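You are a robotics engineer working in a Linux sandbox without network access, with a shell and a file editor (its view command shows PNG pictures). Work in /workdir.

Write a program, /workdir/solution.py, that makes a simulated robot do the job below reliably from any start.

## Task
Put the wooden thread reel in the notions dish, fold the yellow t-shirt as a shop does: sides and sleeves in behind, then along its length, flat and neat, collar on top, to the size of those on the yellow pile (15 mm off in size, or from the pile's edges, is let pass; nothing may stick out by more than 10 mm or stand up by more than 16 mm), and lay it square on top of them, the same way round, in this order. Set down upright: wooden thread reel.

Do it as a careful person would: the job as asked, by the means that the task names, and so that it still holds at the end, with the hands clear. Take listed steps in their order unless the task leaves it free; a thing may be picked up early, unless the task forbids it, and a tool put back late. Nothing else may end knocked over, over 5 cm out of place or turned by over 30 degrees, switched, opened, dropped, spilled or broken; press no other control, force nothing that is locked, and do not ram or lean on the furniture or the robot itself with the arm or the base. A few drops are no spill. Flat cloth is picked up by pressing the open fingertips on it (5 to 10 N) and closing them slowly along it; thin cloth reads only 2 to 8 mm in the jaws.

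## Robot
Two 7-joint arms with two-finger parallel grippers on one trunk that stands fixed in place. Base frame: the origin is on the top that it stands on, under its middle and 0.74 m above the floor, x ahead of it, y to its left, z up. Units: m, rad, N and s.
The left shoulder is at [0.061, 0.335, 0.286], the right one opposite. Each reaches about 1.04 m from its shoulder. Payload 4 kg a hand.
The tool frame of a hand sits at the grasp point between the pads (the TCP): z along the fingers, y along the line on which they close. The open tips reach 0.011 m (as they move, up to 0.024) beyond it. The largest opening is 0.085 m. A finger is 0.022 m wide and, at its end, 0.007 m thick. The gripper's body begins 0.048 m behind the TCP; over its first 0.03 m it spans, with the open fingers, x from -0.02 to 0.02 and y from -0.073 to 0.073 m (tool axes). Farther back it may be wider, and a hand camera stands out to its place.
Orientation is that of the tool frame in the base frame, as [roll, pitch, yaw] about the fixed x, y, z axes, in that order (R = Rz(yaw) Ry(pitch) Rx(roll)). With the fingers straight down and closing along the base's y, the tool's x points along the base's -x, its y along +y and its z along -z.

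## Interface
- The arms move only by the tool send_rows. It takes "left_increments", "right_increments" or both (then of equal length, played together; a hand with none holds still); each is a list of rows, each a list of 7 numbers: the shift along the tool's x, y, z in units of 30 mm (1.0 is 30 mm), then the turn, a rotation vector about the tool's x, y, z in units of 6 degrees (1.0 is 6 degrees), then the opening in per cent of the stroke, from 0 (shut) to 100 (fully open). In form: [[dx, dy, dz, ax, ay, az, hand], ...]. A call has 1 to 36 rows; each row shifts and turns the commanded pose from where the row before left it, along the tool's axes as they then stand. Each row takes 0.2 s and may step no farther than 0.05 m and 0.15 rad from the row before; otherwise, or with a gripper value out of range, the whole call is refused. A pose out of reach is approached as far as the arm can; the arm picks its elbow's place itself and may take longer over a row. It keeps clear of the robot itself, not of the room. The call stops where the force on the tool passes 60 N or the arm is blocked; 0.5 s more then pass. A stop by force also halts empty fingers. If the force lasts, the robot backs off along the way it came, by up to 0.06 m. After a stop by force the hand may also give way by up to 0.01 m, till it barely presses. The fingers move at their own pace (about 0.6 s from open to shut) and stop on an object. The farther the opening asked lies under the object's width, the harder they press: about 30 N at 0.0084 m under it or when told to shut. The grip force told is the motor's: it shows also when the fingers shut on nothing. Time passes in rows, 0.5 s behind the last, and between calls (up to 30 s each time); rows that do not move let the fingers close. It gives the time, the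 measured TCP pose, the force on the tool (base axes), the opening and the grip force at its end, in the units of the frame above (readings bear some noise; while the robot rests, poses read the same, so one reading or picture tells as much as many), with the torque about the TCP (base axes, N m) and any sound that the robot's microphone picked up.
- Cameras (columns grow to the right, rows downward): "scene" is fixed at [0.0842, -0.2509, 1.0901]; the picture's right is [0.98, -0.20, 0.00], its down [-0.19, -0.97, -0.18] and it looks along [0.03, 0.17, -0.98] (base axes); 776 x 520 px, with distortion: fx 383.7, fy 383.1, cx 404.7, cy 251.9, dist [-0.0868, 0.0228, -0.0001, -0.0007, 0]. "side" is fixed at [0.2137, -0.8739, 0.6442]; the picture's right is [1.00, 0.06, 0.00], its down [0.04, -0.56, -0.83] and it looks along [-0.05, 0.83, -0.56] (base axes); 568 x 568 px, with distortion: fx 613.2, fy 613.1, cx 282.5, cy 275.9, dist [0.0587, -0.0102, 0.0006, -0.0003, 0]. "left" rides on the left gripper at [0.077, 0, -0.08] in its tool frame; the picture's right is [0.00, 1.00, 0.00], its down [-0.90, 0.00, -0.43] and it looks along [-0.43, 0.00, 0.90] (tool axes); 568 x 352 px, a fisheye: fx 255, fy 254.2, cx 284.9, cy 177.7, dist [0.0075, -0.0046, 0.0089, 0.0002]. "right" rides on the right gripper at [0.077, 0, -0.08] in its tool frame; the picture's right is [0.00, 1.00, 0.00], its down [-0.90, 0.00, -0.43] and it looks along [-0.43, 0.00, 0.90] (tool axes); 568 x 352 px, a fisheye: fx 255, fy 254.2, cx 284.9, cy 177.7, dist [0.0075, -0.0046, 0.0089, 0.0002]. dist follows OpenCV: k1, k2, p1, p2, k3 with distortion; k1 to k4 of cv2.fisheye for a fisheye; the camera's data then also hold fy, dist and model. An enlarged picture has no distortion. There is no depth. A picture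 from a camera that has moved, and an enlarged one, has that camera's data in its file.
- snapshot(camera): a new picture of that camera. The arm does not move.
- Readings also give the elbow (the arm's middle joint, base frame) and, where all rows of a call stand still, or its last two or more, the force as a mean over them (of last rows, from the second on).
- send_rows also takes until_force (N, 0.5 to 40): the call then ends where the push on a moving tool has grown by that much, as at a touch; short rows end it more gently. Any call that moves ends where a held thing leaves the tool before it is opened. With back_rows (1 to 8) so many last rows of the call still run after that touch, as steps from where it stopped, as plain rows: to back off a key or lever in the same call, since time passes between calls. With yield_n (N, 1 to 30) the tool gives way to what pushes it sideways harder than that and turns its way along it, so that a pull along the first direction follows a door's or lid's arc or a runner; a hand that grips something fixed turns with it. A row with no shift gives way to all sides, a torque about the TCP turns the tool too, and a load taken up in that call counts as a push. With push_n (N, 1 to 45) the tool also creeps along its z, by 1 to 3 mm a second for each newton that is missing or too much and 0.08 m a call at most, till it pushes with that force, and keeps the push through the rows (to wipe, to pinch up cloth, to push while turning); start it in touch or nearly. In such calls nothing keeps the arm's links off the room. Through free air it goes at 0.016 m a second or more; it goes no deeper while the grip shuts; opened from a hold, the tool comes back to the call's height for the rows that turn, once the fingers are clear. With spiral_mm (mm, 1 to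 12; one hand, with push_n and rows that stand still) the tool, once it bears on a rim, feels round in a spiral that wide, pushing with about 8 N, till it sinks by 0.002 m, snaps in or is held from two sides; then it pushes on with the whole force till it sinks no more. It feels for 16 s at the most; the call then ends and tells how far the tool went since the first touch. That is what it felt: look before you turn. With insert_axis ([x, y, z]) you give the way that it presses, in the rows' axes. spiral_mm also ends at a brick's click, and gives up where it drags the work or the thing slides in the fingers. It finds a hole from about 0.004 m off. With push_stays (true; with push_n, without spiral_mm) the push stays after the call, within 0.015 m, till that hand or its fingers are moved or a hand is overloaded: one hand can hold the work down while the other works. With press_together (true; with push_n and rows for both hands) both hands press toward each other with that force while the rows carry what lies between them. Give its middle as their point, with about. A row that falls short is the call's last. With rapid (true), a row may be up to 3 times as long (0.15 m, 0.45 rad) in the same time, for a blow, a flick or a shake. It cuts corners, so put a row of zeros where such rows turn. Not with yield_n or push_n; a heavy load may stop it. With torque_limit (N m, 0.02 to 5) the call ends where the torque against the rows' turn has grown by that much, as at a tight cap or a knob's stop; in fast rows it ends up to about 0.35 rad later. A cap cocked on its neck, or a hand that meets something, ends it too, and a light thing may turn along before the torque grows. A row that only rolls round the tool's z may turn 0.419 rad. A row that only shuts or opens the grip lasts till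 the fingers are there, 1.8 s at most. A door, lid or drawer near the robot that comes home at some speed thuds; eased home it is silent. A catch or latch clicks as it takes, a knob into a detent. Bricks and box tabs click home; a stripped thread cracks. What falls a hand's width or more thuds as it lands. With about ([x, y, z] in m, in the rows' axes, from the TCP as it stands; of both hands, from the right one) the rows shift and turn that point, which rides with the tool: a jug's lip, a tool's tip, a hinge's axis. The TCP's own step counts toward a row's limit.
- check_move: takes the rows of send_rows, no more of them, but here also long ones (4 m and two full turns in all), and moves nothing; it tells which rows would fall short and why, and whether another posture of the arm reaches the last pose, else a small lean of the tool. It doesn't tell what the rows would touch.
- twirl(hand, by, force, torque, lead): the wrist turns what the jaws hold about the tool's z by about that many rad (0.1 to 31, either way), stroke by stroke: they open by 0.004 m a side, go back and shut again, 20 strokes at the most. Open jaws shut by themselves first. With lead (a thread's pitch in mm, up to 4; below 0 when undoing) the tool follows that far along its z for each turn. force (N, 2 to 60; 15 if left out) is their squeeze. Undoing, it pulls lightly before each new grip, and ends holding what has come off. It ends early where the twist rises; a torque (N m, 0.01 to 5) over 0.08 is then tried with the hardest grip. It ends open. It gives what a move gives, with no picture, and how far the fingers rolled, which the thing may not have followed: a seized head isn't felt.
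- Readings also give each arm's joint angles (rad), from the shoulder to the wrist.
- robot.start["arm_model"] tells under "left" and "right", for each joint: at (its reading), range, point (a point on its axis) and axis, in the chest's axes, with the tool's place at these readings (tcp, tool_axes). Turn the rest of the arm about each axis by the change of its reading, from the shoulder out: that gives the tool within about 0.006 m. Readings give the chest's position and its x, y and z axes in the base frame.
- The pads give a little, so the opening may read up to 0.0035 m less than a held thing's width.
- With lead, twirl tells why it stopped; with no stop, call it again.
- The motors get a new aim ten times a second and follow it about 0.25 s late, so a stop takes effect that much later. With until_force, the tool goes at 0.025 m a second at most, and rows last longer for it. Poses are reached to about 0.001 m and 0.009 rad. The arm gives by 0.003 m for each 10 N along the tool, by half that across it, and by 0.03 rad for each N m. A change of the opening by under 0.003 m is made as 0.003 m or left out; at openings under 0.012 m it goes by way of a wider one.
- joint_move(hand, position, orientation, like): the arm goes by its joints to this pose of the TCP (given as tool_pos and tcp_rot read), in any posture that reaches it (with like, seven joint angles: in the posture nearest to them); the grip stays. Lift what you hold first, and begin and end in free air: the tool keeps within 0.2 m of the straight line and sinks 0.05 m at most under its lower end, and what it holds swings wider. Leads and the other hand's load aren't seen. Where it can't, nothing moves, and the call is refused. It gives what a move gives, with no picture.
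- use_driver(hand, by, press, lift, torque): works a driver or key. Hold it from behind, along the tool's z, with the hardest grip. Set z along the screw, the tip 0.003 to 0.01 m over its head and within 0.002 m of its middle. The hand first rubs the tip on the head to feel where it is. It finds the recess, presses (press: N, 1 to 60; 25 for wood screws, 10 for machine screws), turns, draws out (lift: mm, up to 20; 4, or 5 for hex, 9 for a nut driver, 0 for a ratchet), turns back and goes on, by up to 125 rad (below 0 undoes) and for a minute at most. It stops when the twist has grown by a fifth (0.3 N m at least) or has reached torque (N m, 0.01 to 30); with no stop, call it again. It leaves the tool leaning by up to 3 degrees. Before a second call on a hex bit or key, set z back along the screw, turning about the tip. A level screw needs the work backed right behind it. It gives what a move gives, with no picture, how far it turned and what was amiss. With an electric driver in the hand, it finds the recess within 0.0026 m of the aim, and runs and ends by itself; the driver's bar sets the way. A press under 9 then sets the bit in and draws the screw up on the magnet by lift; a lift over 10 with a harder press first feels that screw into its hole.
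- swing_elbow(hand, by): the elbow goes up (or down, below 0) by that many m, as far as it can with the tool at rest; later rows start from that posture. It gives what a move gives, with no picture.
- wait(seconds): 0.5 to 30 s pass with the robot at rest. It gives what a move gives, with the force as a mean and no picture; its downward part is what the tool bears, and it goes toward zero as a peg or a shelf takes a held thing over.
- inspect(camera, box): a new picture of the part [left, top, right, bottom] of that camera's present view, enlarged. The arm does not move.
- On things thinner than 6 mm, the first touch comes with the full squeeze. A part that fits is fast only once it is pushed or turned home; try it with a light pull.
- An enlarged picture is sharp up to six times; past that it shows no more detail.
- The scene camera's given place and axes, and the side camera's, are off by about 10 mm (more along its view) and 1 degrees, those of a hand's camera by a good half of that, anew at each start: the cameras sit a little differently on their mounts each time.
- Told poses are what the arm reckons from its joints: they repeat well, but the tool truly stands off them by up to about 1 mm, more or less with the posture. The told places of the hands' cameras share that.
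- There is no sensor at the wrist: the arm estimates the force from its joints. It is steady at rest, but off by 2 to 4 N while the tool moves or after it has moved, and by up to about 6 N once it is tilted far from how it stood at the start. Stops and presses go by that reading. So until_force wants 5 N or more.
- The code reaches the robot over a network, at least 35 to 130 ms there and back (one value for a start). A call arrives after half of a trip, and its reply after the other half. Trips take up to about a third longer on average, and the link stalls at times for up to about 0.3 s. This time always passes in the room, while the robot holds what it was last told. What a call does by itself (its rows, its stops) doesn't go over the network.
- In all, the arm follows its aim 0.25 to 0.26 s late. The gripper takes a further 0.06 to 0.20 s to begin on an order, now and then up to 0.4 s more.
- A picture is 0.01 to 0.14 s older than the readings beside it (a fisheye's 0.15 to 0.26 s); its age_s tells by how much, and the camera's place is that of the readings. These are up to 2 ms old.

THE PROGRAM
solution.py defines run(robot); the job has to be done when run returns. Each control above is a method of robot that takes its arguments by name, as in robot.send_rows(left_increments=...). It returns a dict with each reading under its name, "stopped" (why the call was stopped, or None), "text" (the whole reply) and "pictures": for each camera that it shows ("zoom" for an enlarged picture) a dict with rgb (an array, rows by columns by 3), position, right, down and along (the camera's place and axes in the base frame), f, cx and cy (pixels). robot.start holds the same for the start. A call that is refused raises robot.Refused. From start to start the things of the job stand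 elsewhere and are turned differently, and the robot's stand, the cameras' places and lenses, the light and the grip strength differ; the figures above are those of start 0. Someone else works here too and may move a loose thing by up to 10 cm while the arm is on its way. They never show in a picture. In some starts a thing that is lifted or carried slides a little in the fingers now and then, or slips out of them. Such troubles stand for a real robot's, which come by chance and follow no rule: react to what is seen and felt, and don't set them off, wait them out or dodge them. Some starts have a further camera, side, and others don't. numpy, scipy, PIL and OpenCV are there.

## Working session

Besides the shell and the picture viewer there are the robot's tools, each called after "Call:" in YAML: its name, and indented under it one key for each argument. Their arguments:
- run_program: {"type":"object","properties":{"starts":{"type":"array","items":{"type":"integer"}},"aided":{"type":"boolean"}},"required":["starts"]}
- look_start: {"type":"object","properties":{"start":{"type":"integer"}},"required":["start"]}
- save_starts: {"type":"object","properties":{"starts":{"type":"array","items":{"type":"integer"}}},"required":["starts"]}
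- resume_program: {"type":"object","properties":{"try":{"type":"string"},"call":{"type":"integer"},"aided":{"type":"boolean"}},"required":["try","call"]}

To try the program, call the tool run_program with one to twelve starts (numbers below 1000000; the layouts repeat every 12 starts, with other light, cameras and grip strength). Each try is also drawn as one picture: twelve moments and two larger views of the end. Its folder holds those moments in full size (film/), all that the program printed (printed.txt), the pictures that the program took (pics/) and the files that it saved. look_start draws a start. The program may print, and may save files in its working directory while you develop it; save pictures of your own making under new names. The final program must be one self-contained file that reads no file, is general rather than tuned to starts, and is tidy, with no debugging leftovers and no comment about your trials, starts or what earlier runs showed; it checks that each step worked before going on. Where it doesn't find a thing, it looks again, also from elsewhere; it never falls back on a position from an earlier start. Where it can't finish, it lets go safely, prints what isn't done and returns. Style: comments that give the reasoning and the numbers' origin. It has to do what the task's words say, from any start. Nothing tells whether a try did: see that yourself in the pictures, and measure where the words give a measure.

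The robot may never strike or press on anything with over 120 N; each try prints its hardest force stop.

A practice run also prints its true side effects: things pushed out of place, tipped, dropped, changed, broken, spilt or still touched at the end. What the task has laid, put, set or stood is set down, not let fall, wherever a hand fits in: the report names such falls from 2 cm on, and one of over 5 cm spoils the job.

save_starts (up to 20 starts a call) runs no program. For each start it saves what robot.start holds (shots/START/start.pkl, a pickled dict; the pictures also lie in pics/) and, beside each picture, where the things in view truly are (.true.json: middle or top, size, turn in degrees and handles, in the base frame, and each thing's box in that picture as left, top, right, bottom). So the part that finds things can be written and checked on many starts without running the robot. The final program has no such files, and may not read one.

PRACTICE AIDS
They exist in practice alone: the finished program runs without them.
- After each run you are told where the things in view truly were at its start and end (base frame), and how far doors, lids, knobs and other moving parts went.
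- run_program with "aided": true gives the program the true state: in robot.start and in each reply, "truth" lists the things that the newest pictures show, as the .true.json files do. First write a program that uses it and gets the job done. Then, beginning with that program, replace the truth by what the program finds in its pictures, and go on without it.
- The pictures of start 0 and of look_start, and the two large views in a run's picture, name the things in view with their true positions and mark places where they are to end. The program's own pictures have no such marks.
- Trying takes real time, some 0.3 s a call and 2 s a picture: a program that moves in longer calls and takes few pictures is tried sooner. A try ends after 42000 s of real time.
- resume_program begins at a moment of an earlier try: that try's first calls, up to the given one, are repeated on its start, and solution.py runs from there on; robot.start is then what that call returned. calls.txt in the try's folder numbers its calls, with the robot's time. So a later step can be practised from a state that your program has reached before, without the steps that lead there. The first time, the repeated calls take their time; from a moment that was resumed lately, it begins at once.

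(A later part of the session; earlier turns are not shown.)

```bash
cd /workdir; cat src/f_reel.py src/h_job.py src/z_log.py
```

```text
# --------------------------------------------------------------------------------------------
# The reel
# --------------------------------------------------------------------------------------------

class ReelStower:
    """Sets the reel upright in the dish, with the left hand."""
    GRIP = 0.028        # the fingertips' height on the reel: over the dish's rim once it stands inside
    LIFT = 0.042        # over the rim, with room for a reel that slides in the fingers
    LOW_GRIP = 0.007    # on a fallen reel the fingertips pass its axis by 11 mm
    VANTAGES = [((0.30, 0.20, 0.30), 0.0), ((0.36, 0.30, 0.26), 0.0), ((0.27, 0.12, 0.28), -0.9), ((0.30, 0.00, 0.30), 0.3)]

    def __init__(self, arms, eyes):
        self.arms, self.eyes, self.hand = arms, eyes, arms.left
        self.taken = self.width = None      # the aim at which the reel was gripped, and its width there

    def search(self, first):
        """Where dish and reel are; also the bearing of the reel's axis if it has fallen over.
        None if the reel stands in the dish."""
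        dish = reel = axis = None
        for pos, heading in self.VANTAGES[first:] + self.VANTAGES[:first]:
            self.arms.go({self.hand: Aim(pos, heading, STROKE, UPRIGHT)})
            self.arms.settle(self.hand)
            picture = self.eyes.take(self.hand)
            dish = next((d for d in (find_dish(picture), dish) if d is not None), None)
            fallen, inside = find_fallen_reel(picture), find_reel(picture, DISH_FLOOR)
            if fallen:
                reel, axis = fallen
            elif dish is not None and inside is not None and np.linalg.norm(inside - dish) < DISH_WIDTH / 2 - 0.012:
                return None
            elif reel is None:
                reel = find_reel(picture)
            if dish is not None and reel is not None:
                return dish, reel, axis
        raise GiveUp("the dish was not found" if dish is None else "the reel was not found")

    def outward(self, point):
        return bearing(point - self.hand.shoulder[:2])

    def hold(self, point, z, slant, swerve=0.0):
        """The jaws close level, across the way of the slant, so that does not tip the reel."""
        heading = self.outward(point) + swerve
        return Aim(at(point, z), heading, None, -slant * ray(heading))

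    def slant(self, points, swerve=0.0):
        """Near its own foot the arm has to slant the hand; the slant may not change while it carries."""
        def strain(slant):
            aims = [self.hold(p, self.GRIP + z, slant, swerve) for p in points for z in (0, self.LIFT)]
            return max(self.hand.strain(aim.pos, aim.lean[None])[0] for aim in aims)
        return min(np.radians(np.arange(15, 46, 1.0)), key=lambda slant: strain(slant) * 1e3 + slant) + 0.01

    def hover(self, grip, distance, gap):
        return {self.hand: Aim(grip.pos - distance * self.hand.rotation(grip)[:, 2], grip.heading, gap, grip.lean)}

    def grasp(self, grip, width, room):
        arms, hand = self.arms, self.hand
        self.taken, self.width = grip, width
        arms.must(self.hover(grip, 0.05, width + room))
        arms.must({hand: grip}, until_force=15)
        # 6 mm under the reel's width presses with about 20 N.
        arms.must({hand: Aim(gap=width + 0.006)}, {hand: Aim(gap=width - 0.006)}, {hand: Aim(), "time": 0.4})
        self.check_held()

    def holds(self):
        return self.taken is not None and abs(self.arms.gap(self.hand) - self.width) < 0.004

    def check_held(self):
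        if not self.holds():
            raise Mishap("the reel is not in the fingers")

    def lower(self, aim):
        """The reel may have slid in the fingers, so the touch ends the way down. Then let go."""
        self.arms.go({self.hand: Aim(aim.pos - 0.002 * UP, aim.heading, None, aim.lean)}, until_force=5)
        self.let_go()

    def let_go(self):
        hand, self.taken = self.hand, None
        self.arms.go({hand: Aim(gap=max(self.arms.gap(hand) + 0.012, 0.048)), "time": 0.6},
                     {hand: Aim(hand.aim.pos - 0.09 * hand.rot[:, 2]), "speed": 0.1})

    def take_up(self, reel, dish):
        """Close in on the reel until it is found where the hand expects it, for it may get moved."""
        for _ in range(3):
            slant = self.slant((reel, dish))
            self.arms.must(self.hover(self.hold(reel, self.GRIP, slant), 0.10, STROKE))
            reel, expected = find_reel(self.eyes.take(self.hand)), reel
            if reel is None:
                break
            if np.linalg.norm(reel - expected) < 0.012:
                self.grasp(self.hold(reel, self.GRIP, slant), 2 * REEL_RADIUS, 0.028)
                return slant
        raise Mishap("the reel is no longer where it was seen")

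    def set_down(self, dish, slant):
        arms, hand = self.arms, self.hand
        high = self.GRIP + self.LIFT + 0.02 * (np.linalg.norm(hand.aim.pos[:2] - dish) > 0.2)    # a long way may cross the pile
        arms.must({hand: Aim(at(hand.aim.pos, high)), "speed": 0.1})
        for _ in range(4):
            arms.must({hand: self.hold(dish, high, slant), "speed": 0.12})
            self.check_held()
            seen = find_dish(self.eyes.take(hand))
            if seen is None:        # from higher up and farther out, more of the table is in view
                arms.must({hand: self.hold(dish + 0.04 * X_AXIS, 0.22, slant), "speed": 0.12})
                seen = find_dish(self.eyes.take(hand))
            elif np.linalg.norm(seen - dish) < 0.01:
                return self.lower(self.hold(seen, self.GRIP + DISH_FLOOR, slant))
            dish = dish if seen is None else seen
        raise Mishap("the dish is no longer where it was seen")

    def stand_up(self, reel, axis, dish):
        """Grip a fallen reel across its axis, and tip the hand by a right angle on the way to the
        dish. That needs an axis which points roughly from the shoulder; a reel that lies across
        that way is taken by its ends instead, and laid down turned on the table's front strip."""
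        swerve = wrap(axis - self.outward(reel), np.pi / 2)
        by_ends = abs(wrap(self.outward(reel) + swerve - axis, np.pi)) > np.pi / 4
        slant = max(self.slant((reel,), swerve), 0.4)
        if by_ends:
            spot = np.array([0.36, -0.09])      # between the pile's side of the table and the heap's
            shift, width, end = -0.005, REEL_HEIGHT, self.hold(spot, self.LOW_GRIP, slant, np.pi / 2)
        else:
            # Held toward its top end, it keeps the hand over the rim; the wrist then lies out beyond the pile.
            way = ray(2.15)
            shift, width = 0.006, 2 * REEL_RADIUS
            end = Aim(at(dish + (REEL_RADIUS - self.LOW_GRIP) * way, DISH_FLOOR + REEL_HEIGHT / 2 + shift),
                      bearing(way), None, (np.pi / 2 - slant) * way)
        grip = self.hold(reel + shift * ray(self.outward(reel) + swerve), self.LOW_GRIP, slant, swerve)
        self.arms.must(self.hover(grip, 0.10, width + 0.018))
        self.grasp(grip, width, 0.018)
        self.arms.must({self.hand: Aim(at(grip.pos, 0.075)), "speed": 0.1},
                       {self.hand: Aim(at(end.pos, 0.085), end.heading, None, end.lean), "speed": 0.12}, checked=True)
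        self.check_held()
        self.lower(end)

    def run(self):
        arms, hand = self.arms, self.hand
        for attempt in range(9):
            found = self.search(attempt // 3)
            LOG.w('reel', found)  #DEV
            if not found:
                return
            dish, reel, axis = found
            try:
                if axis is None:
                    self.set_down(dish, self.take_up(reel, dish))
                else:
                    self.stand_up(reel, axis, dish)
            except Mishap as mishap:
                LOG.step(f'MISHAP {mishap}')  #DEV
                if self.holds():        # put it back where it was
                    arms.go({hand: Aim(at(hand.aim.pos, 0.08))},
                            {hand: Aim(at(self.taken.pos, 0.08), self.taken.heading, None, self.taken.lean), "speed": 0.12})
                    self.lower(self.taken)
                else:
                    self.let_go()
        raise GiveUp("the reel could not be set in the dish")


# --------------------------------------------------------------------------------------------
# The job
# --------------------------------------------------------------------------------------------

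class Job:
    def __init__(self, robot):
        self.arms = Arms(robot)
        self.eyes = Eyes(robot, self.arms)
        self.stower, self.tailor = ReelStower(self.arms, self.eyes), Tailor(self.arms, self.eyes, None)

    def get_ready(self):
        """Bring both arms into their working posture, and learn how their cameras sit."""
        arms, eyes, left, right = self.arms, self.eyes, self.arms.left, self.arms.right
        aims = {left: Aim((0.30, 0.20, 0.30), 0.0, STROKE, UPRIGHT), right: RIGHT_LOOKS}
        for _ in range(2):      # one arm may have to make way for the other
            aims = {hand: aim for hand, aim in aims.items() if not arms.jump(hand, aim)}
        if aims:
            arms.go(aims)
        table = np.array([0.22, 0.12, 0.0])
        eyes.calibrate(left, [eyes.take(left)] + eyes.tour(left, [eyes.aim(table, h) for h in (-1.75, -0.45, 0.95)]))

    def find_pile(self, calibrate=False):
        """Measure the pile from three sides with the right hand's camera."""
        arms, eyes, right = self.arms, self.eyes, self.arms.right
        arms.go({arms.left: LEFT_ASIDE, right: RIGHT_LOOKS})
        pictures = eyes.tour(right, [Aim((0.31, -0.40, 0.22), -1.5, STROKE, UPRIGHT), RIGHT_LOOKS]) if calibrate else []
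        rough = self.tailor.pile
        for vantage in ((0.27, 0.05, 0.3), (0.27, 0.15, 0.33), (0.25, -0.1, 0.33), (0.32, 0.1, 0.36)):
            rough = rough or spot_pile(eyes.tour(right, [Aim(vantage, 0.0, STROKE, UPRIGHT)])[0])
            if rough:
                sides = eyes.circle(right, rough)
                if calibrate:
                    sides = eyes.calibrate(right, pictures + sides)[-3:]
                pile, rough = measure_pile(sides, rough), None
                if pile:
                    LOG.w('pile', pile.middle, np.degrees(bearing(pile.up)) - 90, eyes.seats.values())  #DEV
                    self.tailor.pile = pile
                    arms.go({right: Aim((0.32, -0.1, 0.3), 0.0, STROKE, UPRIGHT)})
                    return
        raise GiveUp("the pile was not found")

    def do_shirt(self):
        """Fold the shirt and lay it on the pile; what does not come out right is begun anew."""
        tailor = self.tailor
        while True:
            try:
                tailor.make_strip()
                LOG.step('length')  #DEV
                tailor.fold_length()
                tailor.press_creases()
                self.find_pile()        # it may have been moved meanwhile
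                LOG.step('pile')  #DEV
                tailor.lay_on_pile()
                if tailor.flatten():
                    return
                if tailor.rounds > ROUNDS - 6:
                    raise GiveUp("the shirt lies on the pile, but not to measure")
                LOG.step('OFF')  #DEV
                tailor.take_off()
            except Mishap as mishap:
                LOG.step(f'MISHAP {mishap}')  #DEV
                tailor.put_down()

    def run(self):
        to_do = ["put the reel in the dish", "fold the shirt and lay it on the pile"]
        try:
            self.get_ready()
            self.stower.run()
            to_do.pop(0)
            self.find_pile(calibrate=True)
            self.do_shirt()
            to_do = ["keep the reel standing in the dish"]
            self.arms.go({self.arms.right: RIGHT_LOOKS})
            self.stower.run()
        except (GiveUp, Mishap, self.arms.robot.Refused) as reason:
            print(f"Not done: {'; '.join(to_do)} ({reason}).")
            self.tailor.put_down()
        self.arms.go({self.arms.left: LEFT_WAITS, self.arms.right: RIGHT_LOOKS})


def run(robot):
    Job(robot).run()

import time as _t
class _Log:
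    def __init__(s): s.t0=_t.time(); s.n=0; s.f=None
    def w(s,*a):
        with open('log.txt','a') as f: print(*a,file=f)
    def reply(s,A,what,hands):
        r=A.reply; s.w(f"[{r['clock']:.1f} r{_t.time()-s.t0:.0f}] {what} {r['stopped'] or ''}")
        for l in r['text'].split('\n'):
            if l.strip() and not l.startswith(('clock','left_','right_','chest','left joints allow','right joints allow')): s.w('    >>',l[:300])
        for h in hands:
            n=h.name; s.w(f"    {n[0].upper()} {np.round(r[n+'_tool_pos'],3).tolist()} F{r[n+'_force']} gap {r[n+'_finger_gap']*1000:.1f} gf {r[n+'_grasp_force']} q{np.round(r[n+'_joint angles'],2).tolist()}")
    def truth(s,r,name='yellow t-shirt'):
        for t in (r.get('truth') or []):
            if t.get('name')==name: return t
    def img(s,name,im):
        s.n+=1; cv2.imwrite(f'd{s.n:02d}_{name}.jpg',np.ascontiguousarray(im[:,:,::-1]) if im.ndim==3 else im,[1,92])
LOG=_Log()
_W=(255,255,255)
_DENSE=np.vstack([np.linspace(a,b,20) for a,b in zip(SHIRT,np.roll(SHIRT,-1,0))])
def _seen(r):
    t=LOG.truth(r)
    if t: LOG.t=t; LOG.w('    T',t['own_corners'],'neck',t['neck'],'open',t['lies_open'],'top',t['top_z'],t['corners'])
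def _draw(view,pts=(),lie=None):
    plan=view.plan; im=plan.rgb.copy()
    c,_=cv2.findContours(view.mask.astype(np.uint8),cv2.RETR_LIST,cv2.CHAIN_APPROX_NONE); cv2.drawContours(im,c,-1,(0,90,255),1)
    if lie is not None: cv2.polylines(im,[np.round(plan.pixel(lie.place(_DENSE))).astype(np.int32)],True,(255,0,255),1)
    marks=[(p,_W) for p in pts]
    if LOG.t: marks+=list(zip(LOG.t['own_corners']+[LOG.t['neck']],[(255,0,0),(255,0,255),(0,160,0),(0,255,255),(0,0,0)]))
    for p,col in marks: cv2.circle(im,tuple(int(round(v)) for v in plan.pixel(p)),3,col,1)
    return im[::-1,::-1]
def _view(view): LOG.img('v',_draw(view))
def _mark(view,aims,lie=None): LOG.n-=1; LOG.img('v',_draw(view,[a.pos for a in aims.values()],lie))
def _step(t): LOG.steps.append(t[:60]); LOG.w('STEP',t)
def _side(T):
    if LOG.zoom: LOG.w('    T ZOOM'); LOG.seen(T.arms.robot.inspect(camera='side',box=[60,160,460,560]))
LOG.t=None; LOG.steps=[]; LOG.zoom=False
LOG.seen,LOG.view,LOG.mark,LOG.step,LOG.side=_seen,_view,_mark,_step,_side


LOG.lie=None; LOG.until=1300
def _limit(T):
    if T.arms.reply['clock']>LOG.until: raise GiveUp('time')
def _stack(T,S,tag='pats'):
    t=LOG.t; pile=T.pile; mm=lambda p:(pile.own(np.array(p[:2]))*1000).round().astype(int).tolist()
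    LOG.w('N',tag,'over',(S.overhang*1000).round(),'beyond',(S.beyond*1000).round(),'print',S.print is not None and (S.print*1000).round(),'med/top',round(S.median,4),round(S.top,4),len(S.heights),'peaks',np.round(S.peaks(Pile.TOP+0.027),3).tolist())
    if t: LOG.w('N  true',[mm(p) for p in t['own_corners']+[t['neck']]],t['top_z'],[mm(p) for p in t['corners']]); LOG.w('FULL',t)
LOG.limit,LOG.stack,LOG.survey=_limit,_stack,lambda T,tag:_stack(T,T.survey(),tag)
```

```bash
cd /workdir; sed -n 1,340p src/g_fold.py
```

```text
# --------------------------------------------------------------------------------------------
# Handling the shirt
# --------------------------------------------------------------------------------------------

FRONT = 0.415           # the table's front edge; the right half of the table is free up to there
NEAR_LINE = 0.125       # cloth is drawn up to here: the right arm's foot reaches to x = 0.106
# The first crease runs this far from the shirt's middle, at the shoulder and at the hem, and the
# second leaves the strip this wide, at the armpit and at the hem. Both lie under the pile's
# measure, most of all at the hem, since the flaps give a little when the folded shirt is carried.
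CREASE_TOP, CREASE_HEM = 0.085, 0.079
WIDTH_ARMPIT, WIDTH_HEM = 0.169, 0.153
HEM_BEYOND = 0.009      # the hem is laid this far beyond the collar: the pinch at the fold draws it back
SPLAY = 0.2             # two hands side by side lean apart by this much each (rad)
JAW, BITE = 0.038, 0.022    # a pinch that takes in 30 mm of an edge or more leaves it curled
FOLD_BITE = 0.031       # at the fold the pinch has to reach the flaps inside, or the sleeves swing down
TABLE_END = -0.64       # a trail ends here, 0.03 m short of the table's right end
LETTING_GO = -0.55      # a bundle is let go no nearer to that end, or it may roll off
LEFT_WAITS = Aim((0.42, 0.20, 0.26), 0.0, STROKE, UPRIGHT)
LEFT_ASIDE = Aim((0.42, 0.38, 0.28), 0.0, STROKE, UPRIGHT)       # leaves the room over the pile free
RIGHT_LOOKS = Aim((0.30, -0.31, 0.34), 0.0, STROKE, UPRIGHT)
ROUNDS = 60
FIRM = 0.0018           # jaws that read less hold one flat layer, which slides out under a pull


class View:
    """The loose shirt as a hand's camera sees it on the table."""

    def __init__(self, picture, pile, z=0.005, res=0.002, below=0.26):
        self.plan = plan = Plan(picture, (-0.10, -0.70), (0.52, below), z, res)
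        tint = yellowness(picture.rgb)
        level = cloth_level(plan)
        mask = (tint > level).astype(np.uint8)
        cv2.fillConvexPoly(mask, cv2.convexHull(np.round(picture.project(pile.box(0.012))).astype(np.int32)), 0)
        mask = largest(cv2.morphologyEx((plan.warp(mask * 255) > 127).astype(np.uint8), cv2.MORPH_OPEN, disc(1)))
        # The white print on the chest belongs to the shirt, also where it lies at an edge.
        white = (plan.warp(tint) < 0.3 * level) & (plan.rgb.min(2) > 110) & (plan.x < FRONT)
        white &= cv2.morphologyEx(mask.astype(np.uint8), cv2.MORPH_CLOSE, disc(int(0.045 / res))) > 0
        white = largest(white)
        self.print_area = white.sum() * res ** 2
        if self.print_area > 2e-4:
            mask |= cv2.morphologyEx((mask | white).astype(np.uint8), cv2.MORPH_CLOSE, disc(int(0.008 / res))) > 0
        self.mask = filled(mask)
        self.cloth = plan.points(self.mask)
        rim = self.mask & (cv2.erode(self.mask.astype(np.uint8), disc(1)) == 0)
        self.outline = plan.points(rim & (plan.x < FRONT))[::3]
        self.area = self.mask.sum() * res ** 2

    def overlap(self, outside):
        """How well a shape matches the cloth on the table (common area over joint area)."""
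        points = np.column_stack([self.plan.x[::3, ::3].ravel(), self.plan.y[::3, ::3].ravel()])
        on_table = points[:, 0] < FRONT
        shape, seen = (outside(points) < 0) & on_table, self.mask[::3, ::3].ravel() & on_table
        return (shape & seen).sum() / max((shape | seen).sum(), 1)

    def miss(self, points):
        """How far these points lie from the cloth's outline, at the most."""
        return np.linalg.norm(self.outline - np.reshape(points, (-1, 1, 2)), axis=-1).min(1).max()

    def edge(self, point, out, width=0.006):
        """Where the cloth ends on the line through a point."""
        line = self.cloth[np.abs((self.cloth - point) @ left_of(out)) < width]
        if not len(line):
            raise Mishap("no cloth lies where an edge was expected")
        return point + out * ((line - point) @ out).max()

    def tip(self, way, near=None):
        """The cloth's farthest point along a way (near a place, if given), and how it points."""
        cloth = self.cloth if near is None else self.cloth[np.linalg.norm(self.cloth - near, axis=1) < 0.04]
        cloth = cloth[cloth[:, 0] < FRONT]
        if not len(cloth):
            raise Mishap("no cloth lies where a corner was expected")
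        return self.pointing(cloth[(cloth @ way).argmax()])

    def pointing(self, end):
        return end, unit(end - self.cloth[np.linalg.norm(self.cloth - end, axis=1) < 0.045].mean(0))


class Outline:
    """The frame of a folded shirt: its middle line, found half way between its sides."""

    def __init__(self, view, up, turn=True):
        if view.area < 0.003:
            raise Mishap("the shirt is not where it was folded")
        self.view, self.up, self.middle = view, up, view.cloth.mean(0)
        for _ in range(3):
            self.across = -left_of(self.up)
            self.bottom, self.top = np.percentile((view.cloth - self.middle) @ self.up, (0.1, 99.9))
            if turn:
                heights = np.linspace(self.bottom + 0.04, self.top - 0.025, 12)
                middles = np.array([self.side(1, h) + self.side(-1, h) for h in heights]) / 2
                self.middle, self.up = middles.mean(0), unit(np.polyfit(heights, middles, 1)[0])
        self.across = -left_of(self.up)
        self.bottom, self.top = np.percentile((view.cloth - self.middle) @ self.up, (0.1, 99.9))

    def own(self, points):
        return (points - self.middle) @ np.array([self.across, self.up]).T

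    def side(self, sign, height):
        return self.view.edge(self.middle + height * self.up, sign * self.across)

    def width(self, height):
        return float((self.side(1, height) - self.side(-1, height)) @ self.across)

    def check(self, lengths, widths):
        """It has to lie face down and along the table, at the size that it should have by now."""
        found = [self.width(h) for h in np.linspace(self.bottom + 0.045, self.top - 0.025, 10)]
        LOG.w('size', round(self.top - self.bottom, 3), np.round(found, 3), self.view.print_area, round(np.degrees(bearing(self.up))))  #DEV
        if not (lengths[0] < self.top - self.bottom < lengths[1] and widths[0] < min(found) and max(found) < widths[1]
                and self.view.print_area < 2e-4 and self.up[1] > 0.9):
            raise Mishap("a fold has not come out to size")


class Stack:
    """The shirt as it lies on the pile, from pictures of several sides, in the pile's frame."""

    def __init__(self, pictures, pile):
        low, high, res = pile.middle - 0.19, pile.middle + 0.19, 0.0015
        plans = [Plan(picture, low, high, Pile.TOP + 0.01, res) for picture in pictures]
        own = pile.own(np.dstack([plans[0].x, plans[0].y]))
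        masks = [[plan.warp(m.astype(np.uint8) * 255) > 127 for m in garments(plan.picture)] for plan in plans]
        # What is cloth in all pictures at the level of the shirt's edges gives its outline.
        cloth = own[largest(np.all([yellow for yellow, _ in masks], 0))]
        half = np.array([Pile.WIDTH, Pile.LENGTH]) / 2
        self.overhang = np.concatenate([np.percentile(s * cloth, 99.9, 0) - half for s in (1, -1)]) if len(cloth) else np.ones(4)
        # Seen from straight over an edge, cloth that hangs down there shows how far it truly sticks out.
        cameras, outlines = pile.own(np.array([p.place[:2] for p in pictures])), [own[largest(yellow)] for yellow, _ in masks]
        self.beyond = np.array([np.percentile(s * outlines[np.abs(s * cameras[:, i] - 0.1).argmin()][:, i], 99.9) - half[i]
                                for s in (1, -1) for i in (0, 1)]) if len(cloth) else np.ones(4)
        white = own[largest(np.all([white for _, white in masks], 0) & (np.abs(own) < half).all(-1))]
        self.print = white.mean(0) if len(white) * res ** 2 > 5e-4 else None
        heights, sure = relief(pictures, low, high, np.arange(0.03, 0.105, 0.003), res)
        sure &= (np.abs(own) < half - 0.008).all(-1) & ~np.any([white for _, white in masks], 0)
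        self.places, self.heights = own[sure], heights[sure]
        self.median, self.top = np.percentile(self.heights, (50, 99.7)) if sure.any() else (0.0, 1.0)

    def peaks(self, level):
        """Up to four spots that stand over a level, drawn in so that both fingertips land on the shirt."""
        spots, left = [], self.heights > level
        while left.sum() > 30 and len(spots) < 4:
            peak = self.places[left][self.heights[left].argmax()]
            spots.append(np.clip(peak, (-0.06, -0.078), (0.06, 0.078)))
            left &= np.linalg.norm(self.places - peak, axis=1) > 0.035
        return spots

    def neat(self):
        return (self.print is not None and (np.abs(self.print - (-0.013, -0.046)) < (0.022, 0.015)).all()
                and self.beyond.max() < 0.0115 and (self.overhang[:2] + self.overhang[2:]).max() < 0.013
                and Pile.TOP + 0.008 < self.median and self.top < Pile.TOP + 0.035)


class Tailor:
    """Spreads the shirt, folds it and lays it on the pile."""

    def __init__(self, arms, eyes, pile):
        self.arms, self.eyes, self.pile = arms, eyes, pile
        self.left, self.right = arms.left, arms.right
        self.held = []      # the places where the cloth was last held
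        self.rounds = 0

    # ---- small steps

    def holds(self, hand):
        """Empty jaws read 0, one layer of cloth reads about 1 mm."""
        return hand.aim.gap == 0 and self.arms.gap(hand) > 0.0005

    def carry(self, *legs, **options):
        self.arms.must(*legs, **options)
        if not all(self.holds(h) for h in (self.left, self.right) if h in legs[-1]):
            raise Mishap("the cloth is no longer in the fingers")

    def grip(self, hand, point, out, heading=None):
        """A level pinch about a point, with the jaws closing along `out`."""
        if heading is None:
            heading = hand.heading_for(at(point, 0), bearing(out))
        return hand.level_grip(at(point, 0), heading)

    def pinch(self, aims, inward, gap=JAW, floor=0.0, firm=FIRM):
        """Press the open fingertips on the cloth and close them slowly. The arm gives 0.3 mm for
        each newton, so an order 1.5 mm under the surface presses with 5 to 10 N. A hand that gets
        no firm hold tries again a little farther inward."""
        def low(aim, above, opening, aside=0.0):
            along, across = (abs(aim.lean @ ray(aim.heading + turn)) for turn in (0, np.pi / 2))
            corner = 0.011 * np.sin(along) + (opening / 2 + 0.007) * np.sin(across)    # fingers are 22 x 7 mm
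            return at(aim.pos[:2] + aside * ray(aim.heading),
                      floor + above + (tip_reach(opening) - TIPS) * np.cos(np.linalg.norm(aim.lean)) + corner)

        self.held = [a.pos[:2] for a in aims.values()]
        approach = [{h: Aim(low(a, 0.075, gap), a.heading, gap, a.lean) for h, a in aims.items()}]
        for _ in range(3):
            self.arms.must(*approach, {h: Aim(low(a, 0.025, gap)) for h, a in aims.items()},
                           {**{h: Aim(low(a, -0.0015, gap)) for h, a in aims.items()}, "speed": 0.05}, checked=True)
            # The rows sway by a millimetre, since a row that only shuts the grip lasts up to 1.8 s.
            self.arms.must(*[{h: Aim(low(a, -0.0015, gap * f, aside), gap=gap * f) for h, a in aims.items()}
                             for f, aside in ((0.8, 0.0013), (0.6, 0), (0.4, -0.0013), (0.2, 0), (0, 0.0013), (0, 0))])
            self.tighten(list(aims))
            aims = {h: Aim(a.pos + at(inward[h] * 0.005, 0), a.heading, None, a.lean) for h, a in aims.items() if self.arms.gap(h) < firm}
            if not aims:
                return
            LOG.w('REPINCH', [self.arms.gap(h) for h in aims])  #DEV
            approach = [{**{h: Aim(h.aim.pos + 0.003 * UP, gap=gap) for h in aims}, "time": 0.6}]
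        raise Mishap("the fingers get no firm hold of the cloth")

    def tighten(self, hands):
        """Thick cloth gives way after the first touch and leaves the grip slack, and under 7 N it
        slides out. An order just under the cloth's width, and a new one to shut, take that up."""
        for order in (0.0034, 0.0034, 0.001):
            slack = [h for h in hands if self.arms.reply[h.name + "_grasp_force"] < 10 and self.arms.gap(h) > 0.004]
            if slack:
                was = [(self.arms.gap(h), self.arms.reply[h.name + "_grasp_force"]) for h in slack]  #DEV
                self.arms.must(*[{h: Aim(h.aim.pos + at(aside * ray(h.aim.heading), 0), gap=gap) for h in slack}
                                 for gap, aside in ((order, 0.0013), (order, 0), (0, -0.0013), (0, 0))])
                LOG.w('TIGHT', order, was, [(self.arms.gap(h), self.arms.reply[h.name + "_grasp_force"]) for h in slack])  #DEV

    def release(self, ways, sweep, opening=0.026):
        """Open a little and slide off along the cloth's way, which strokes the pinched edge flat."""
        self.held = [h.aim.pos[:2] for h in ways]
        self.arms.must({**{h: Aim(h.aim.pos + at(w * 0.004, 0), gap=opening) for h, w in ways.items()}, "time": 0.6},
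                       {**{h: Aim(h.aim.pos + at(w * sweep, 0)) for h, w in ways.items()}, "speed": 0.08},
                       {h: Aim(h.aim.pos + at(w * sweep, 0.06)) for h, w in ways.items()})

    def look(self, z=0.005, res=0.002):
        """Both hands go clear, and the right one looks down on the working place."""
        self.arms.go({h: Aim(at(h.aim.pos, max(0.12, h.aim.pos[2]))) for h in (self.left, self.right)},
                     {self.left: LEFT_WAITS, self.right: RIGHT_LOOKS})
        self.arms.settle(self.left)
        self.arms.settle(self.right)
        view = View(self.eyes.take(self.right), self.pile, z, res)
        LOG.view(view)  #DEV
        return view

    def clear_of_pile(self, low_x, high_x):
        """The y up to which the table is free between two x."""
        rim = self.pile.rim(0.008)
        return rim[(rim[:, 0] > low_x) & (rim[:, 0] < high_x), 1].min(initial=0.03)

    # ---- spreading

    def outermost(self, view):
        """The tip that lies farthest from where the cloth was last held. Offsets along x count half
        as much again, which finds a corner of a blunt end: held by its middle line, the shirt
        would close like a book."""
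        cloth = view.cloth[(view.cloth[:, 0] < FRONT - 0.005) & (np.linalg.norm(view.cloth - self.right.shoulder[:2], axis=1) > 0.14)]
        if not len(cloth):
            raise Mishap("no cloth lies within reach")
        held = self.held or [cloth.mean(0)]
        along, off = unit(held[-1] - held[0]), cloth - held[0]
        off -= np.clip(off @ along, 0, (held[-1] - held[0]) @ along)[:, None] * along
        return view.pointing(cloth[np.linalg.norm(off * (1.5, 1), axis=1).argmax()])

    def hem_corner(self, view, lie):
        """A corner of the hem that shows as a tip of the outline, or None."""
        for side in sorted((1, -1), key=lambda s: view.miss(lie.place([(0.137 * s, -0.39)]))):
            corner, out = lie.pointer((0.137 * side, -0.39), (0.7 * side, -0.7))
            if view.miss(corner) < 0.05 and corner[0] < FRONT:
                end, out = view.tip(out, view.outline[np.linalg.norm(view.outline - corner, axis=1).argmin()])
                if ((view.cloth - end) @ out).max() < 0.01:
                    return end, out
        return None

    def pinch_tips(self, view, tips):
        aims = {h: self.grip(h, end - 0.016 * out, left_of(out)) for h, (end, out) in tips.items()}
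        LOG.mark(view, aims, LOG.lie)  #DEV
        self.pinch(aims, {h: -out for h, (_, out) in tips.items()}, 0.045)

    def trail(self, start=-0.05, end=TABLE_END):
        """Let the shirt hang from the right hand and draw it out along the table, faster than the
        hand sinks. Its lowest point ends farthest from the hand: a corner of the hem or a sleeve."""
        right, way = self.right, np.sign(end - start)
        self.carry({right: Aim(at(right.aim.pos, max(right.aim.pos[2], 0.12)))},
                   {right: Aim((0.31, start + 0.11 * way, 0.42), 0.0, None, UPRIGHT)}, {right: Aim((0.31, start, 0.52))},
                   {right: Aim(), "time": 0.4})
        self.carry({right: Aim((0.31, start + 0.17 * way, 0.42))}, {right: Aim((0.31, end, 0.06))})
        self.held = [right.aim.pos[:2]]

    def let_go(self, hand):
        self.held = [hand.aim.pos[:2]]
        self.arms.go({hand: Aim(hand.aim.pos - 0.04 * UP)}, {hand: Aim(gap=0.04), "time": 0.4},
                     {hand: Aim(hand.aim.pos + 0.03 * UP, gap=0.06), "time": 0.4})

    def lay_from_tip(self, view, tip):
        """Trail the shirt from a tip, take the far end with the left hand, and lay it across."""
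        left = self.left
        self.pinch_tips(view, {self.right: tip})
        self.trail()
        LOG.step('across')  #DEV
        self.arms.must({left: Aim((0.31, -0.14, 0.28), 0.0, STROKE, UPRIGHT)})
        view = View(self.eyes.take(left), self.pile)
        LOG.view(view)  #DEV
        self.pinch_tips(view, {left: self.outermost(view)})
        self.lay_across()

    def lay_from_hem(self, view, tip):
        """Trail the shirt the other way, so that this tip, taken for a corner of the hem, passes to
        the left hand. The far end is then the opposite shoulder or sleeve."""
        right = self.right
        self.pinch_tips(view, {right: tip})
        self.trail(TABLE_END + 0.03, min(self.clear_of_pile(0.22, FRONT) - 0.05, -0.08))
        self.let_go(right)
        LOG.step('across')  #DEV
        view = self.look()
        self.pinch_tips(view, {self.left: view.tip(Y_AXIS), right: self.outermost(view)})
        self.lay_across()

    def lay_across(self):
        """Held by two opposite corners, the shirt hangs in two flat halves, and is laid so, folded
        along its diagonal. A light pull measures the span and draws out tangles."""
        left, right = self.left, self.right
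        span = np.linalg.norm((left.aim.pos - right.aim.pos)[:2])

        def both(x, z, span, skew=0.0):
            return {left: Aim((x + skew, -0.13, z), -np.pi / 2, None, UPRIGHT),
                    right: Aim((x - skew, -0.13 - span, z), -np.pi / 2, None, UPRIGHT)}

        self.carry(both(0.40, 0.25, span - 0.02), both(0.47, 0.28, span - 0.02))
        self.arms.go(both(0.47, 0.28, 0.50), until_force=5)
        span = np.linalg.norm(left.aim.pos - right.aim.pos) - 0.02
        LOG.w('span', span)  #DEV
        x = np.interp(span, (0.26, 0.34), (0.185, 0.135))        # a short span ends before the right arm's foot
        self.carry(both(0.47, 0.12, span), {**both(x, 0.03, span, 0.03), "speed": 0.2}, checked=True)
        self.release({left: -X_AXIS, right: -X_AXIS}, 0.012, 0.035)

    def lay_by_hem(self, view, lie):
        """Laid by both sleeves, the shirt lies flat with its hem outward. Hung by that hem it falls
        quite open; it is then turned, and laid along the table from the collar on."""
        left, right = self.left, self.right
        side = np.sign(lie.across[1])
        tips = {h: view.tip(unit(s * lie.across - lie.up), lie.spread((0.137 * s, -0.39))) for h, s in ((left, side), (right, -side))}
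        # These headings leave the wrists room for the turn.
        headings = {left: bearing(tips[left][1]), right: min(bearing(-tips[right][1]), 1.85)}
        aims = {h: self.grip(h, end - 0.016 * out, None, headings[h]) for h, (end, out) in tips.items()}
        LOG.mark(view, aims, lie)  #DEV
        self.pinch(aims, {h: -out for h, (_, out) in tips.items()}, 0.042)
        line = (left.aim.pos - right.aim.pos)[:2]
        span, headings = np.linalg.norm(line) - 0.015, {h: h.aim.heading - bearing(line) for h in aims}

        def both(near, z, turn, lean):      # the lean keeps the right hand off its own arm's foot
            return {left: Aim(at(near + span * ray(turn), z), headings[left] + turn, None, UPRIGHT),
                    right: Aim(at(near, z), headings[right] + turn, None, (-lean, 0))}
```

```bash
cd /workdir; sed -n 341,670p src/g_fold.py
```

```text
        end = np.array([0.14, min(self.clear_of_pile(0.05, FRONT) - 0.065, -0.12)])
        self.carry({h: Aim(at(h.aim.pos, 0.06)) for h in aims}, both(right.aim.pos[:2], 0.25, bearing(line), 0),
                   both((0.28, -0.52), 0.44, 0.8, 0.15), both((0.165, -0.53), 0.43, 0.05, 0.3), checked=True)
        LOG.side(self)  #DEV
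        self.carry({**both((0.18, -0.335), 0.235, 0.05, 0.35), "speed": 0.2}, {**both(end, 0.012, 0.1, 0.15), "speed": 0.2}, checked=True)
        self.release({left: ray(1.0), right: ray(2.3)}, 0.016, 0.03)

    def side_hold(self, view, lie):
        """A point of a shoulder's seam and the hem's corner under it that both lie free, the corner
        toward the left hand (in the shirt's own frame), or None."""
        for u, side in product((0.122, 0.088, 0.155, 0.06), (1, -1)):
            own = np.array([(u * side, np.interp(u, *HALF_SHIRT[2:5].T) - 0.008), (0.132 * side, -0.385)])
            shoulder, corner = points = lie.place(own)
            beneath = np.where(lie.depth(lie.spread(own))[:, None] < 0, lie.own(points), lie.own(lie.mirrored(points)))
            free = (outside_by(SHIRT, beneath) > 0.018) | (np.linalg.norm(beneath - own, axis=1) < 0.075)
            if (free.all() and view.miss(shoulder) < 0.022 and view.miss(corner) < 0.033
                    and points[:, 0].max() < FRONT - 0.005 and (corner - shoulder)[1] > 0.15):
                return own
        return None

    def hang_and_lay(self, span):
        """Hang the shirt in front of the table by its side, hem in the left hand, and draw it over
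        the edge toward the robot. The edge smooths it, and the face that looked outward ends on top."""
        left, right = self.left, self.right
        along = ray(np.radians(100))     # a slant keeps the right hand off its own arm's foot
        out = -left_of(along)
        y = min(self.clear_of_pile(0.05, FRONT) - 0.04, -0.11)
        ends = {left: np.array([NEAR_LINE, -0.33]) + along * (y + 0.33) / along[1]}
        ends[right] = ends[left] - along * span
        self.carry({h: Aim(at(h.aim.pos, 0.04)) for h in ends},
                   {h: Aim((0.47, y - span * (h is right), 0.27), -np.pi / 2, None, UPRIGHT) for h in ends},
                   {h: Aim((0.48, y - span * (h is right), 0.09)) for h in ends})
        LOG.side(self)  #DEV
        self.carry({**{h: Aim(at(ends[h] + out * 0.16, 0.04)) for h in ends}, "speed": 0.2},
                   {**{h: Aim(at(ends[h], 0.012), np.radians(-80)) for h in ends}, "speed": 0.15})
        self.release({h: -out for h in ends}, 0.016, 0.03)

    def lay_by_side(self, view, lie, hold):
        """Hold a shoulder and the hem's corner under it: so the shirt falls open."""
        side = np.sign(hold[1, 0])
        shoulder, out = lie.pointer(hold[0], (0.45 * side, 0.89))
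        corner, corner_out = lie.pointer(hold[1], (0.7 * side, -0.7))
        top = view.edge(shoulder, out)
        if np.linalg.norm(top - shoulder) > 0.05:
            raise Mishap("the shoulder does not lie at the cloth's edge")
        hem, hem_out = view.tip(corner_out, corner)
        aims = {self.left: self.grip(self.left, hem - 0.018 * hem_out, left_of(hem_out)),
                self.right: self.grip(self.right, top - 0.017 * out, left_of(out))}
        LOG.mark(view, aims, lie)  #DEV
        self.pinch(aims, {self.left: -hem_out, self.right: -out}, 0.042)
        self.hang_and_lay(np.linalg.norm(hold[0] - hold[1]) - 0.02)

    def far_side(self, view, lie):
        """The side of the shirt that lies open and away from the robot, fit for a crease, or 0."""
        side = np.sign(lie.across[0])
        line = lie.spread([(CREASE_TOP * side, -0.025), (CREASE_HEM * side, -0.39)])
        clear = lie.depth(line).min() > 0.06 and lie.layers(line)[1].min() > 0.015
        shown = view.miss(line[0]) < 0.045 and view.miss([line[1], lie.spread((0.12 * side, -0.39))]) < 0.028
        return side if clear and shown and line[:, 0].max() < FRONT - 0.02 and lie.up[1] < -0.8 else 0

    def lay_by_crease(self, view, lie, side):
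        """Pinch up both ends of the far side's crease and lay the shirt by them. That turns the
        shirt over, and the side beyond the crease comes to lie folded on top."""
        shoulder = view.edge(lie.spread((CREASE_TOP * side, -0.06)), lie.up) - 0.02 * lie.up
        flank = view.edge(lie.spread((0, -0.35)), side * lie.across)
        hem = view.edge(flank - side * (0.137 - CREASE_HEM) * lie.across, -lie.up) + 0.014 * lie.up
        aims = {self.left: self.grip(self.left, hem, lie.across, bearing(lie.up)),
                self.right: self.grip(self.right, shoulder, lie.across, bearing(lie.up))}
        LOG.mark(view, aims, lie)  #DEV
        self.pinch(aims, {self.left: lie.up, self.right: -lie.up}, 0.04)
        self.hang_and_lay(0.338)

    # ---- folding

    def fold_far_side(self, view, lie, side):
        """Take the far sleeve and the hem's corner, draw the shirt to the front of the table,
        and fold that side over at the pile's width from the first crease."""
        left, right = self.left, self.right
        out, along = lie.normal, left_of(lie.normal)
        corner = view.tip(out + along, lie.spread((0.13 * side, -0.38)))[0]
        points = {left: view.edge(corner - 0.018 * along - 0.03 * out, out, 0.004) - BITE * out,
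                  right: view.edge(lie.spread((0.15 * side, -0.145)), out, 0.004) - BITE * out}
        widths = {left: WIDTH_HEM, right: WIDTH_ARMPIT}
        flaps = {h: (p - view.edge(p, -out, 0.02)) @ out - widths[h] - 0.003 for h, p in points.items()}
        aims = {h: self.grip(h, p + out * JAW / 2, out, bearing(-along)) for h, p in points.items()}
        LOG.mark(view, aims, lie); LOG.w('flaps', list(flaps.values()))  #DEV
        self.pinch(aims, {h: -out for h in aims}, firm=0.001)
        y = min(self.clear_of_pile(0.2, FRONT) - 0.04, -0.09)
        span = (points[left] - points[right]) @ along + 0.004
        ends = {h: np.array([0.305 + widths[h] / 2 + flaps[h], y - span * (h is right)]) for h in points}
        # The sleeve is laid a little toward the hem, which draws the crease in at the shoulder.
        throws = {h: np.array([0.006 - 2 * flaps[h], 0.018 * (h is right)]) for h in ends}
        arc = [{**{h: Aim(at(ends[h] + throws[h] * (1 - np.cos(a)) / 2, 0.014 + 0.7 * flaps[h] * np.sin(a)))
                   for h in ends}, "speed": 0.15} for a in np.radians(np.arange(30, 181, 30))]
        self.carry({h: Aim(at(h.aim.pos, 0.015)) for h in ends},
                   {**{h: Aim(at(ends[h], 0.015), -np.pi / 2) for h in ends}, "speed": 0.12}, *arc)
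        self.release({h: -X_AXIS for h in ends}, 0.031)

    def fold_length(self):
        """Take the hem's corners, draw the strip up to the pile (the left arm does not reach the
        collar where it lies), and fold the hem over onto the shoulders. The sleeves stay flat."""
        left, right = self.left, self.right
        view = self.look(0.008, 0.001)
        strip = Outline(view, Y_AXIS)
        strip.check((0.36, 0.40), (0.142, 0.19))
        out, along = strip.across, strip.up
        points = {h: view.edge(strip.side(sign, strip.top - 0.025) - sign * 0.017 * out, along, 0.004) - BITE * along
                  for h, sign in ((left, -1), (right, 1))}
        # The cameras face away from each other, so the hands fit side by side.
        aims = {h: Aim(at(points[h] + along * JAW / 2, 0), bearing(out) - np.pi * (h is left), None, -0.05 * sign * out)
                for h, sign in ((left, -1), (right, 1))}
        LOG.mark(view, aims)  #DEV
        self.arms.must({left: Aim((0.24, 0.02, 0.2), -np.pi / 2), right: Aim((0.40, -0.2, 0.2))},
                {left: Aim((0.23, -0.06, 0.12), -np.pi, JAW, (0.05, 0))})
        self.pinch(aims, {h: -along for h in aims}, firm=0.001)
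        # The strip follows the hands like a board, so they keep their places to each other.
        places = {h: strip.own(p) - (0, strip.top - BITE) for h, p in points.items()}

        def both(middle, z, tip=0.0, speed=0.15):
            return {left: Aim(at(middle + places[left], z), -np.pi, None, (0.1, -tip)),
                    right: Aim(at(middle + places[right], z), 0.0, None, (-0.1, -tip)), "speed": speed}

        fold = np.array([0.305, self.clear_of_pile(0.2, 0.4) - 0.035])
        self.carry({h: Aim(at(h.aim.pos, 0.04)) for h in places},
                   both(fold + 0.04 * Y_AXIS, 0.085), both(fold + 0.18 * Y_AXIS, 0.075),
                   both(fold + 0.14 * Y_AXIS, 0.12), both(fold + 0.01 * Y_AXIS, 0.15))
        # From here the right camera sees where the collar has come to lie.
        view = View(self.eyes.take(right), self.pile, 0.006, 0.001, below=fold[1] - 0.09)
        collar = Outline(view, Y_AXIS, turn=False)
        shoulders = (collar.side(1, collar.bottom + 0.055) + collar.side(-1, collar.bottom + 0.055)) / 2
        LOG.view(view); LOG.w('collar', shoulders, fold)  #DEV
        if np.linalg.norm(shoulders - (fold - 0.145 * Y_AXIS)) > 0.05:
            raise Mishap("the strip did not follow the hands")
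        hem = shoulders + (BITE - HEM_BEYOND - 0.055) * Y_AXIS
        places = {h: p * (1, -1) for h, p in places.items()}
        self.carry(both(hem + 0.075 * Y_AXIS, 0.09, 0.35), both(hem, 0.024, 0.4))
        self.release({h: -Y_AXIS for h in places}, 0.03)
        self.arms.must({left: Aim((0.26, -0.05, 0.2), -np.pi / 2)})

    def press_creases(self):
        """Press the side creases of the folded shirt, so that they keep their places on the way."""
        left, right = self.left, self.right
        packet = Outline(self.look(0.015, 0.001), Y_AXIS)
        packet.check((0.178, 0.222), (0.155, 0.198))
        signs = {left: 1, right: -1}

        def both(height, z, speed=1.0):
            return {**{h: Aim(at(packet.side(s, height) - 0.009 * s * packet.across, z), bearing(packet.across), 0.03,
                              -SPLAY * s * packet.across) for h, s in signs.items()}, "speed": speed}

        heights = packet.bottom + np.array([0.052, 0.064, 0.076, 0.126, 0.138, 0.15])
        self.arms.must(both(heights[0], 0.14))
        for height in heights:
            self.arms.must(both(height, 0.04), both(height, 0.003, 0.1), both(height, 0.001), both(height, 0.04))

    def lay_on_pile(self):
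        """Take the folded shirt by its fold, where the outer layer wraps all others, let it hang,
        and lay it on the pile from the collar's end outward. That turns it collar up."""
        left, right, pile = self.left, self.right, self.pile
        view = self.look(0.015, 0.001)
        packet = Outline(view, Y_AXIS)
        packet.check((0.178, 0.222), (0.155, 0.198))
        out, along = packet.across, packet.up
        points = {h: view.edge(packet.side(sign, packet.top - 0.035) - sign * 0.018 * out, along, 0.004) - FOLD_BITE * along
                  for h, sign in ((left, 1), (right, -1))}
        aims = {h: Aim(at(points[h] + along * JAW / 2, 0), bearing(out), None, -SPLAY * sign * out)
                for h, sign in ((left, 1), (right, -1))}
        LOG.mark(view, aims)  #DEV
        self.arms.must({right: Aim(at(points[right] - 0.03 * out, 0.16), 0.0, JAW, (SPLAY, 0)),
                 left: Aim(at(points[left] + 0.05 * out, 0.14), 0.0, JAW, (-SPLAY, 0))})
        self.pinch(aims, {h: -along for h in aims}, floor=0.002, firm=0.0038)
        half = np.linalg.norm(points[left] - points[right]) / 2

        def both(middle, z, turn, tip, speed):
            e = ray(turn)
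            return {left: Aim(at(middle + half * e, z), turn, None, tip * left_of(e) - 0.17 * e),
                    right: Aim(at(middle - half * e, z), turn, None, tip * left_of(e) + 0.3 * e), "speed": speed}

        start, first = (left.aim.pos + right.aim.pos)[:2] / 2, bearing(points[left] - points[right])
        last, near = bearing(pile.across), pile.place((-0.001, pile.LENGTH / 2 + 0.005))
        knee = start + along * ((near - start) @ pile.across) / (along @ pile.across)
        self.carry({h: Aim(at(h.aim.pos, 0.04)) for h in aims}, both(start, 0.10, first, 0.2, 0.18))
        # The flaps creep open while the shirt hangs free. So it is drawn through the turn with its
        # end on the table, lifted for a moment at the pile's collar end, and laid in an arc.
        turn = [both((1 - t) ** 2 * start + 2 * t * (1 - t) * knee + t * t * near, z, first + (last - first) * part, tip, 0.2)
                for t, z, part, tip in ((0.2, 0.125, 0.15, 0.3), (0.4, 0.14, 0.38, 0.4), (0.6, 0.155, 0.65, 0.5),
                                        (0.8, 0.175, 0.92, 0.6), (0.92, 0.198, 1, 0.65), (1.02, 0.23, 1, 0.65))]
        arc = [both(near - d * pile.up, pile.TOP + z, last, tip, 0.2)
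               for d, z, tip in ((0.01, 0.163, 0.65), (0.043, 0.156, 0.65), (0.076, 0.145, 0.65), (0.108, 0.126, 0.65),
                                 (0.135, 0.098, 0.7), (0.155, 0.065, 0.75), (0.167, 0.039, 0.8), (0.169, 0.02, 0.8))]
        self.carry(*turn, *arc)
        self.arms.must({**{h: Aim(h.aim.pos - at(pile.up * 0.004, 0), gap=0.022) for h in aims}, "time": 0.6},
                       {**{h: Aim(h.aim.pos + at(-pile.up * 0.035, 0.012)) for h in aims}, "speed": 0.06},
                       {h: Aim(h.aim.pos + at(-pile.up * 0.06, 0.08)) for h in aims})

    def pat(self, spots):
        """Press the laid shirt flat at these spots of the pile, with 5 to 15 N."""
        right, pile = self.right, self.pile
        self.arms.must({right: Aim(at(pile.place(spots[0]), 0.13), bearing(-pile.up), 0.03, UPRIGHT)})
        for spot in pile.place(spots):
            self.arms.must({right: Aim(at(spot, pile.TOP + 0.045))}, {right: Aim(at(spot, pile.TOP + 0.007)), "speed": 0.1},
                           {right: Aim(at(spot, pile.TOP + 0.005))}, {right: Aim(at(spot, pile.TOP + 0.045))})

    # ---- the way from a heap to a strip

    def near_side_folded(self, lie, slack):
        """The far shoulder often keeps a small pleat, for which the fit puts the middle 5 mm nearer."""
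        crease = lie.depth(lie.spread([(0, -0.03), (0, -0.39)]))
        return lie.match > 0.935 and np.abs(crease - (CREASE_TOP - 0.003, CREASE_HEM + 0.005)).max() < slack

    def spread_anew(self, view, lie):
        """Lay the shirt by a corner of the hem in the left hand and the opposite sleeve in the right."""
        right = self.right
        if lie and lie.up[0] < -0.85 and view.miss(lie.spread([(0.137, -0.39), (-0.137, -0.39)])) < 0.025:
            LOG.step('Hem')  #DEV
            return self.lay_by_hem(view, lie)
        corner = lie and self.hem_corner(view, lie)
        if np.linalg.norm(view.cloth - view.cloth.mean(0), axis=1).max() < 0.165:      # a heap: draw it out first
            LOG.step('heap')  #DEV
            self.pinch_tips(view, {right: self.outermost(view)})
            self.trail(end=LETTING_GO)
            self.let_go(right)
        elif corner or len(self.held) == 2:     # what hung lowest between two hands is mostly a corner of the hem
            LOG.step('Vknown' if corner else 'vapex')  #DEV
            self.lay_from_hem(view, corner or self.outermost(view))
        else:
            LOG.step('trail')  #DEV
            self.lay_from_tip(view, self.outermost(view))

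    def make_strip(self):
        """Work on the shirt until both sides are folded in behind. Each round begins with a look,
        and takes the shortest way on from how the shirt lies."""
        holds = 0       # rounds in a row that held the shirt by a side; too many show a hidden fold
        while self.rounds < ROUNDS:
            self.rounds += 1
            LOG.limit(self)  #DEV
            view = self.find_shirt()
            lie = fit_lie(view) if view.area > 0.048 else None
            LOG.w('lie', view.area, view.print_area, lie and (lie.match, lie.values.round(3))); LOG.lie = lie  #DEV
            lie = lie if lie and lie.match > 0.815 else None
            far, hold = (self.far_side(view, lie), self.side_hold(view, lie)) if lie and holds < 6 else (0, None)
            holds = holds + 1 if far or hold is not None else 0
            try:
                if far and self.near_side_folded(lie, 0.011 + 0.001 * holds) and view.print_area < 2e-4:
                    LOG.step('far')  #DEV
                    return self.fold_far_side(view, lie, far)
                if far:
                    LOG.step('crease')  #DEV
                    self.lay_by_crease(view, lie, far)
                elif hold is not None:
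                    LOG.step('side')  #DEV
                    self.lay_by_side(view, lie, hold)
                else:
                    self.spread_anew(view, lie)
            except Mishap as mishap:
                LOG.step(f'MISHAP {mishap}')  #DEV
                holds += 2
                self.put_down()
        raise GiveUp("the shirt could not be folded")

    def find_shirt(self):
        """A view of the shirt on the table. If there is none, it may have fallen on the pile."""
        for vantage in ((0.30, -0.55, 0.36), (0.30, -0.05, 0.38), None):
            view = self.look()
            if view.area < 0.004 and vantage:
                view = View(self.eyes.tour(self.right, [Aim(vantage)])[0], self.pile)
                if view.area < 0.004 and self.survey().median > Pile.TOP + 0.006:
                    self.take_off()
            if view.area > 0.004:
                return view
        raise GiveUp("the shirt was not found on the table")

    # ---- on the pile

    def survey(self):
        self.arms.go({self.left: LEFT_ASIDE})
        return Stack(self.eyes.circle(self.right, self.pile), self.pile)

    def flatten(self):
        """Pat the sides, where the creases spring up, and then what still stands high. True if the
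        shirt then lies as it should."""
        self.arms.must({self.left: LEFT_ASIDE})
        LOG.survey(self, 'laid')  #DEV
        spots = [(u, v) for v in (0.05, 0.01, -0.03, -0.065) for u in (-0.06, 0.06)]
        for _ in range(3):
            self.pat(spots)
            stack = self.survey()
            LOG.stack(self, stack)  #DEV
            spots = stack.peaks(Pile.TOP + 0.029)
            if not spots:
                break
        return stack.neat()

    def take_off(self):
        """Draw the shirt off the pile by a shoulder and lay it out on the table again."""
        right, pile = self.right, self.pile
        aim = self.grip(right, pile.place((-0.055, 0.06)), pile.across)
        try:
            self.arms.must({right: Aim(at(aim.pos, 0.2))})
            self.pinch({right: aim}, {right: unit(pile.middle - aim.pos[:2])}, 0.045, pile.TOP + 0.002)
            self.carry({right: Aim(at(aim.pos, 0.3))})
            self.trail(end=LETTING_GO)
        except Mishap:
            return self.put_down()
        self.let_go(right)

    def put_down(self):
        """After a mishap, lay what is still held on the free part of the table, and open."""
        left, right = hands = self.left, self.right
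        holding = [h for h in hands if self.holds(h)]
        keeper = holding[-1] if holding and max(h.aim.pos[2] for h in holding) > 0.03 else None
        others = [h for h in hands if h is not keeper]
        self.arms.go({**{h: Aim(h.aim.pos + 0.003 * UP, gap=0.04) for h in others}, "time": 0.6},
                     {h: Aim(h.aim.pos + 0.08 * UP) for h in others})
        if keeper is right:
            self.arms.go({left: LEFT_WAITS})
            self.arms.go({right: Aim(at(right.aim.pos, 0.3))}, {right: Aim((0.30, -0.12, 0.5), 0.0, None, UPRIGHT)},
                         {right: Aim((0.31, LETTING_GO, 0.06))})
        elif keeper is left:
            self.arms.go({right: Aim((0.30, -0.62, 0.3), 0.0, STROKE, UPRIGHT)})
            self.arms.go({left: Aim(at(left.aim.pos, 0.3))}, {left: Aim((0.29, -0.28, 0.42), -np.pi / 2, None, UPRIGHT)},
                         {left: Aim((0.29, -0.12, 0.07))})
        if keeper:
            self.let_go(keeper)
```

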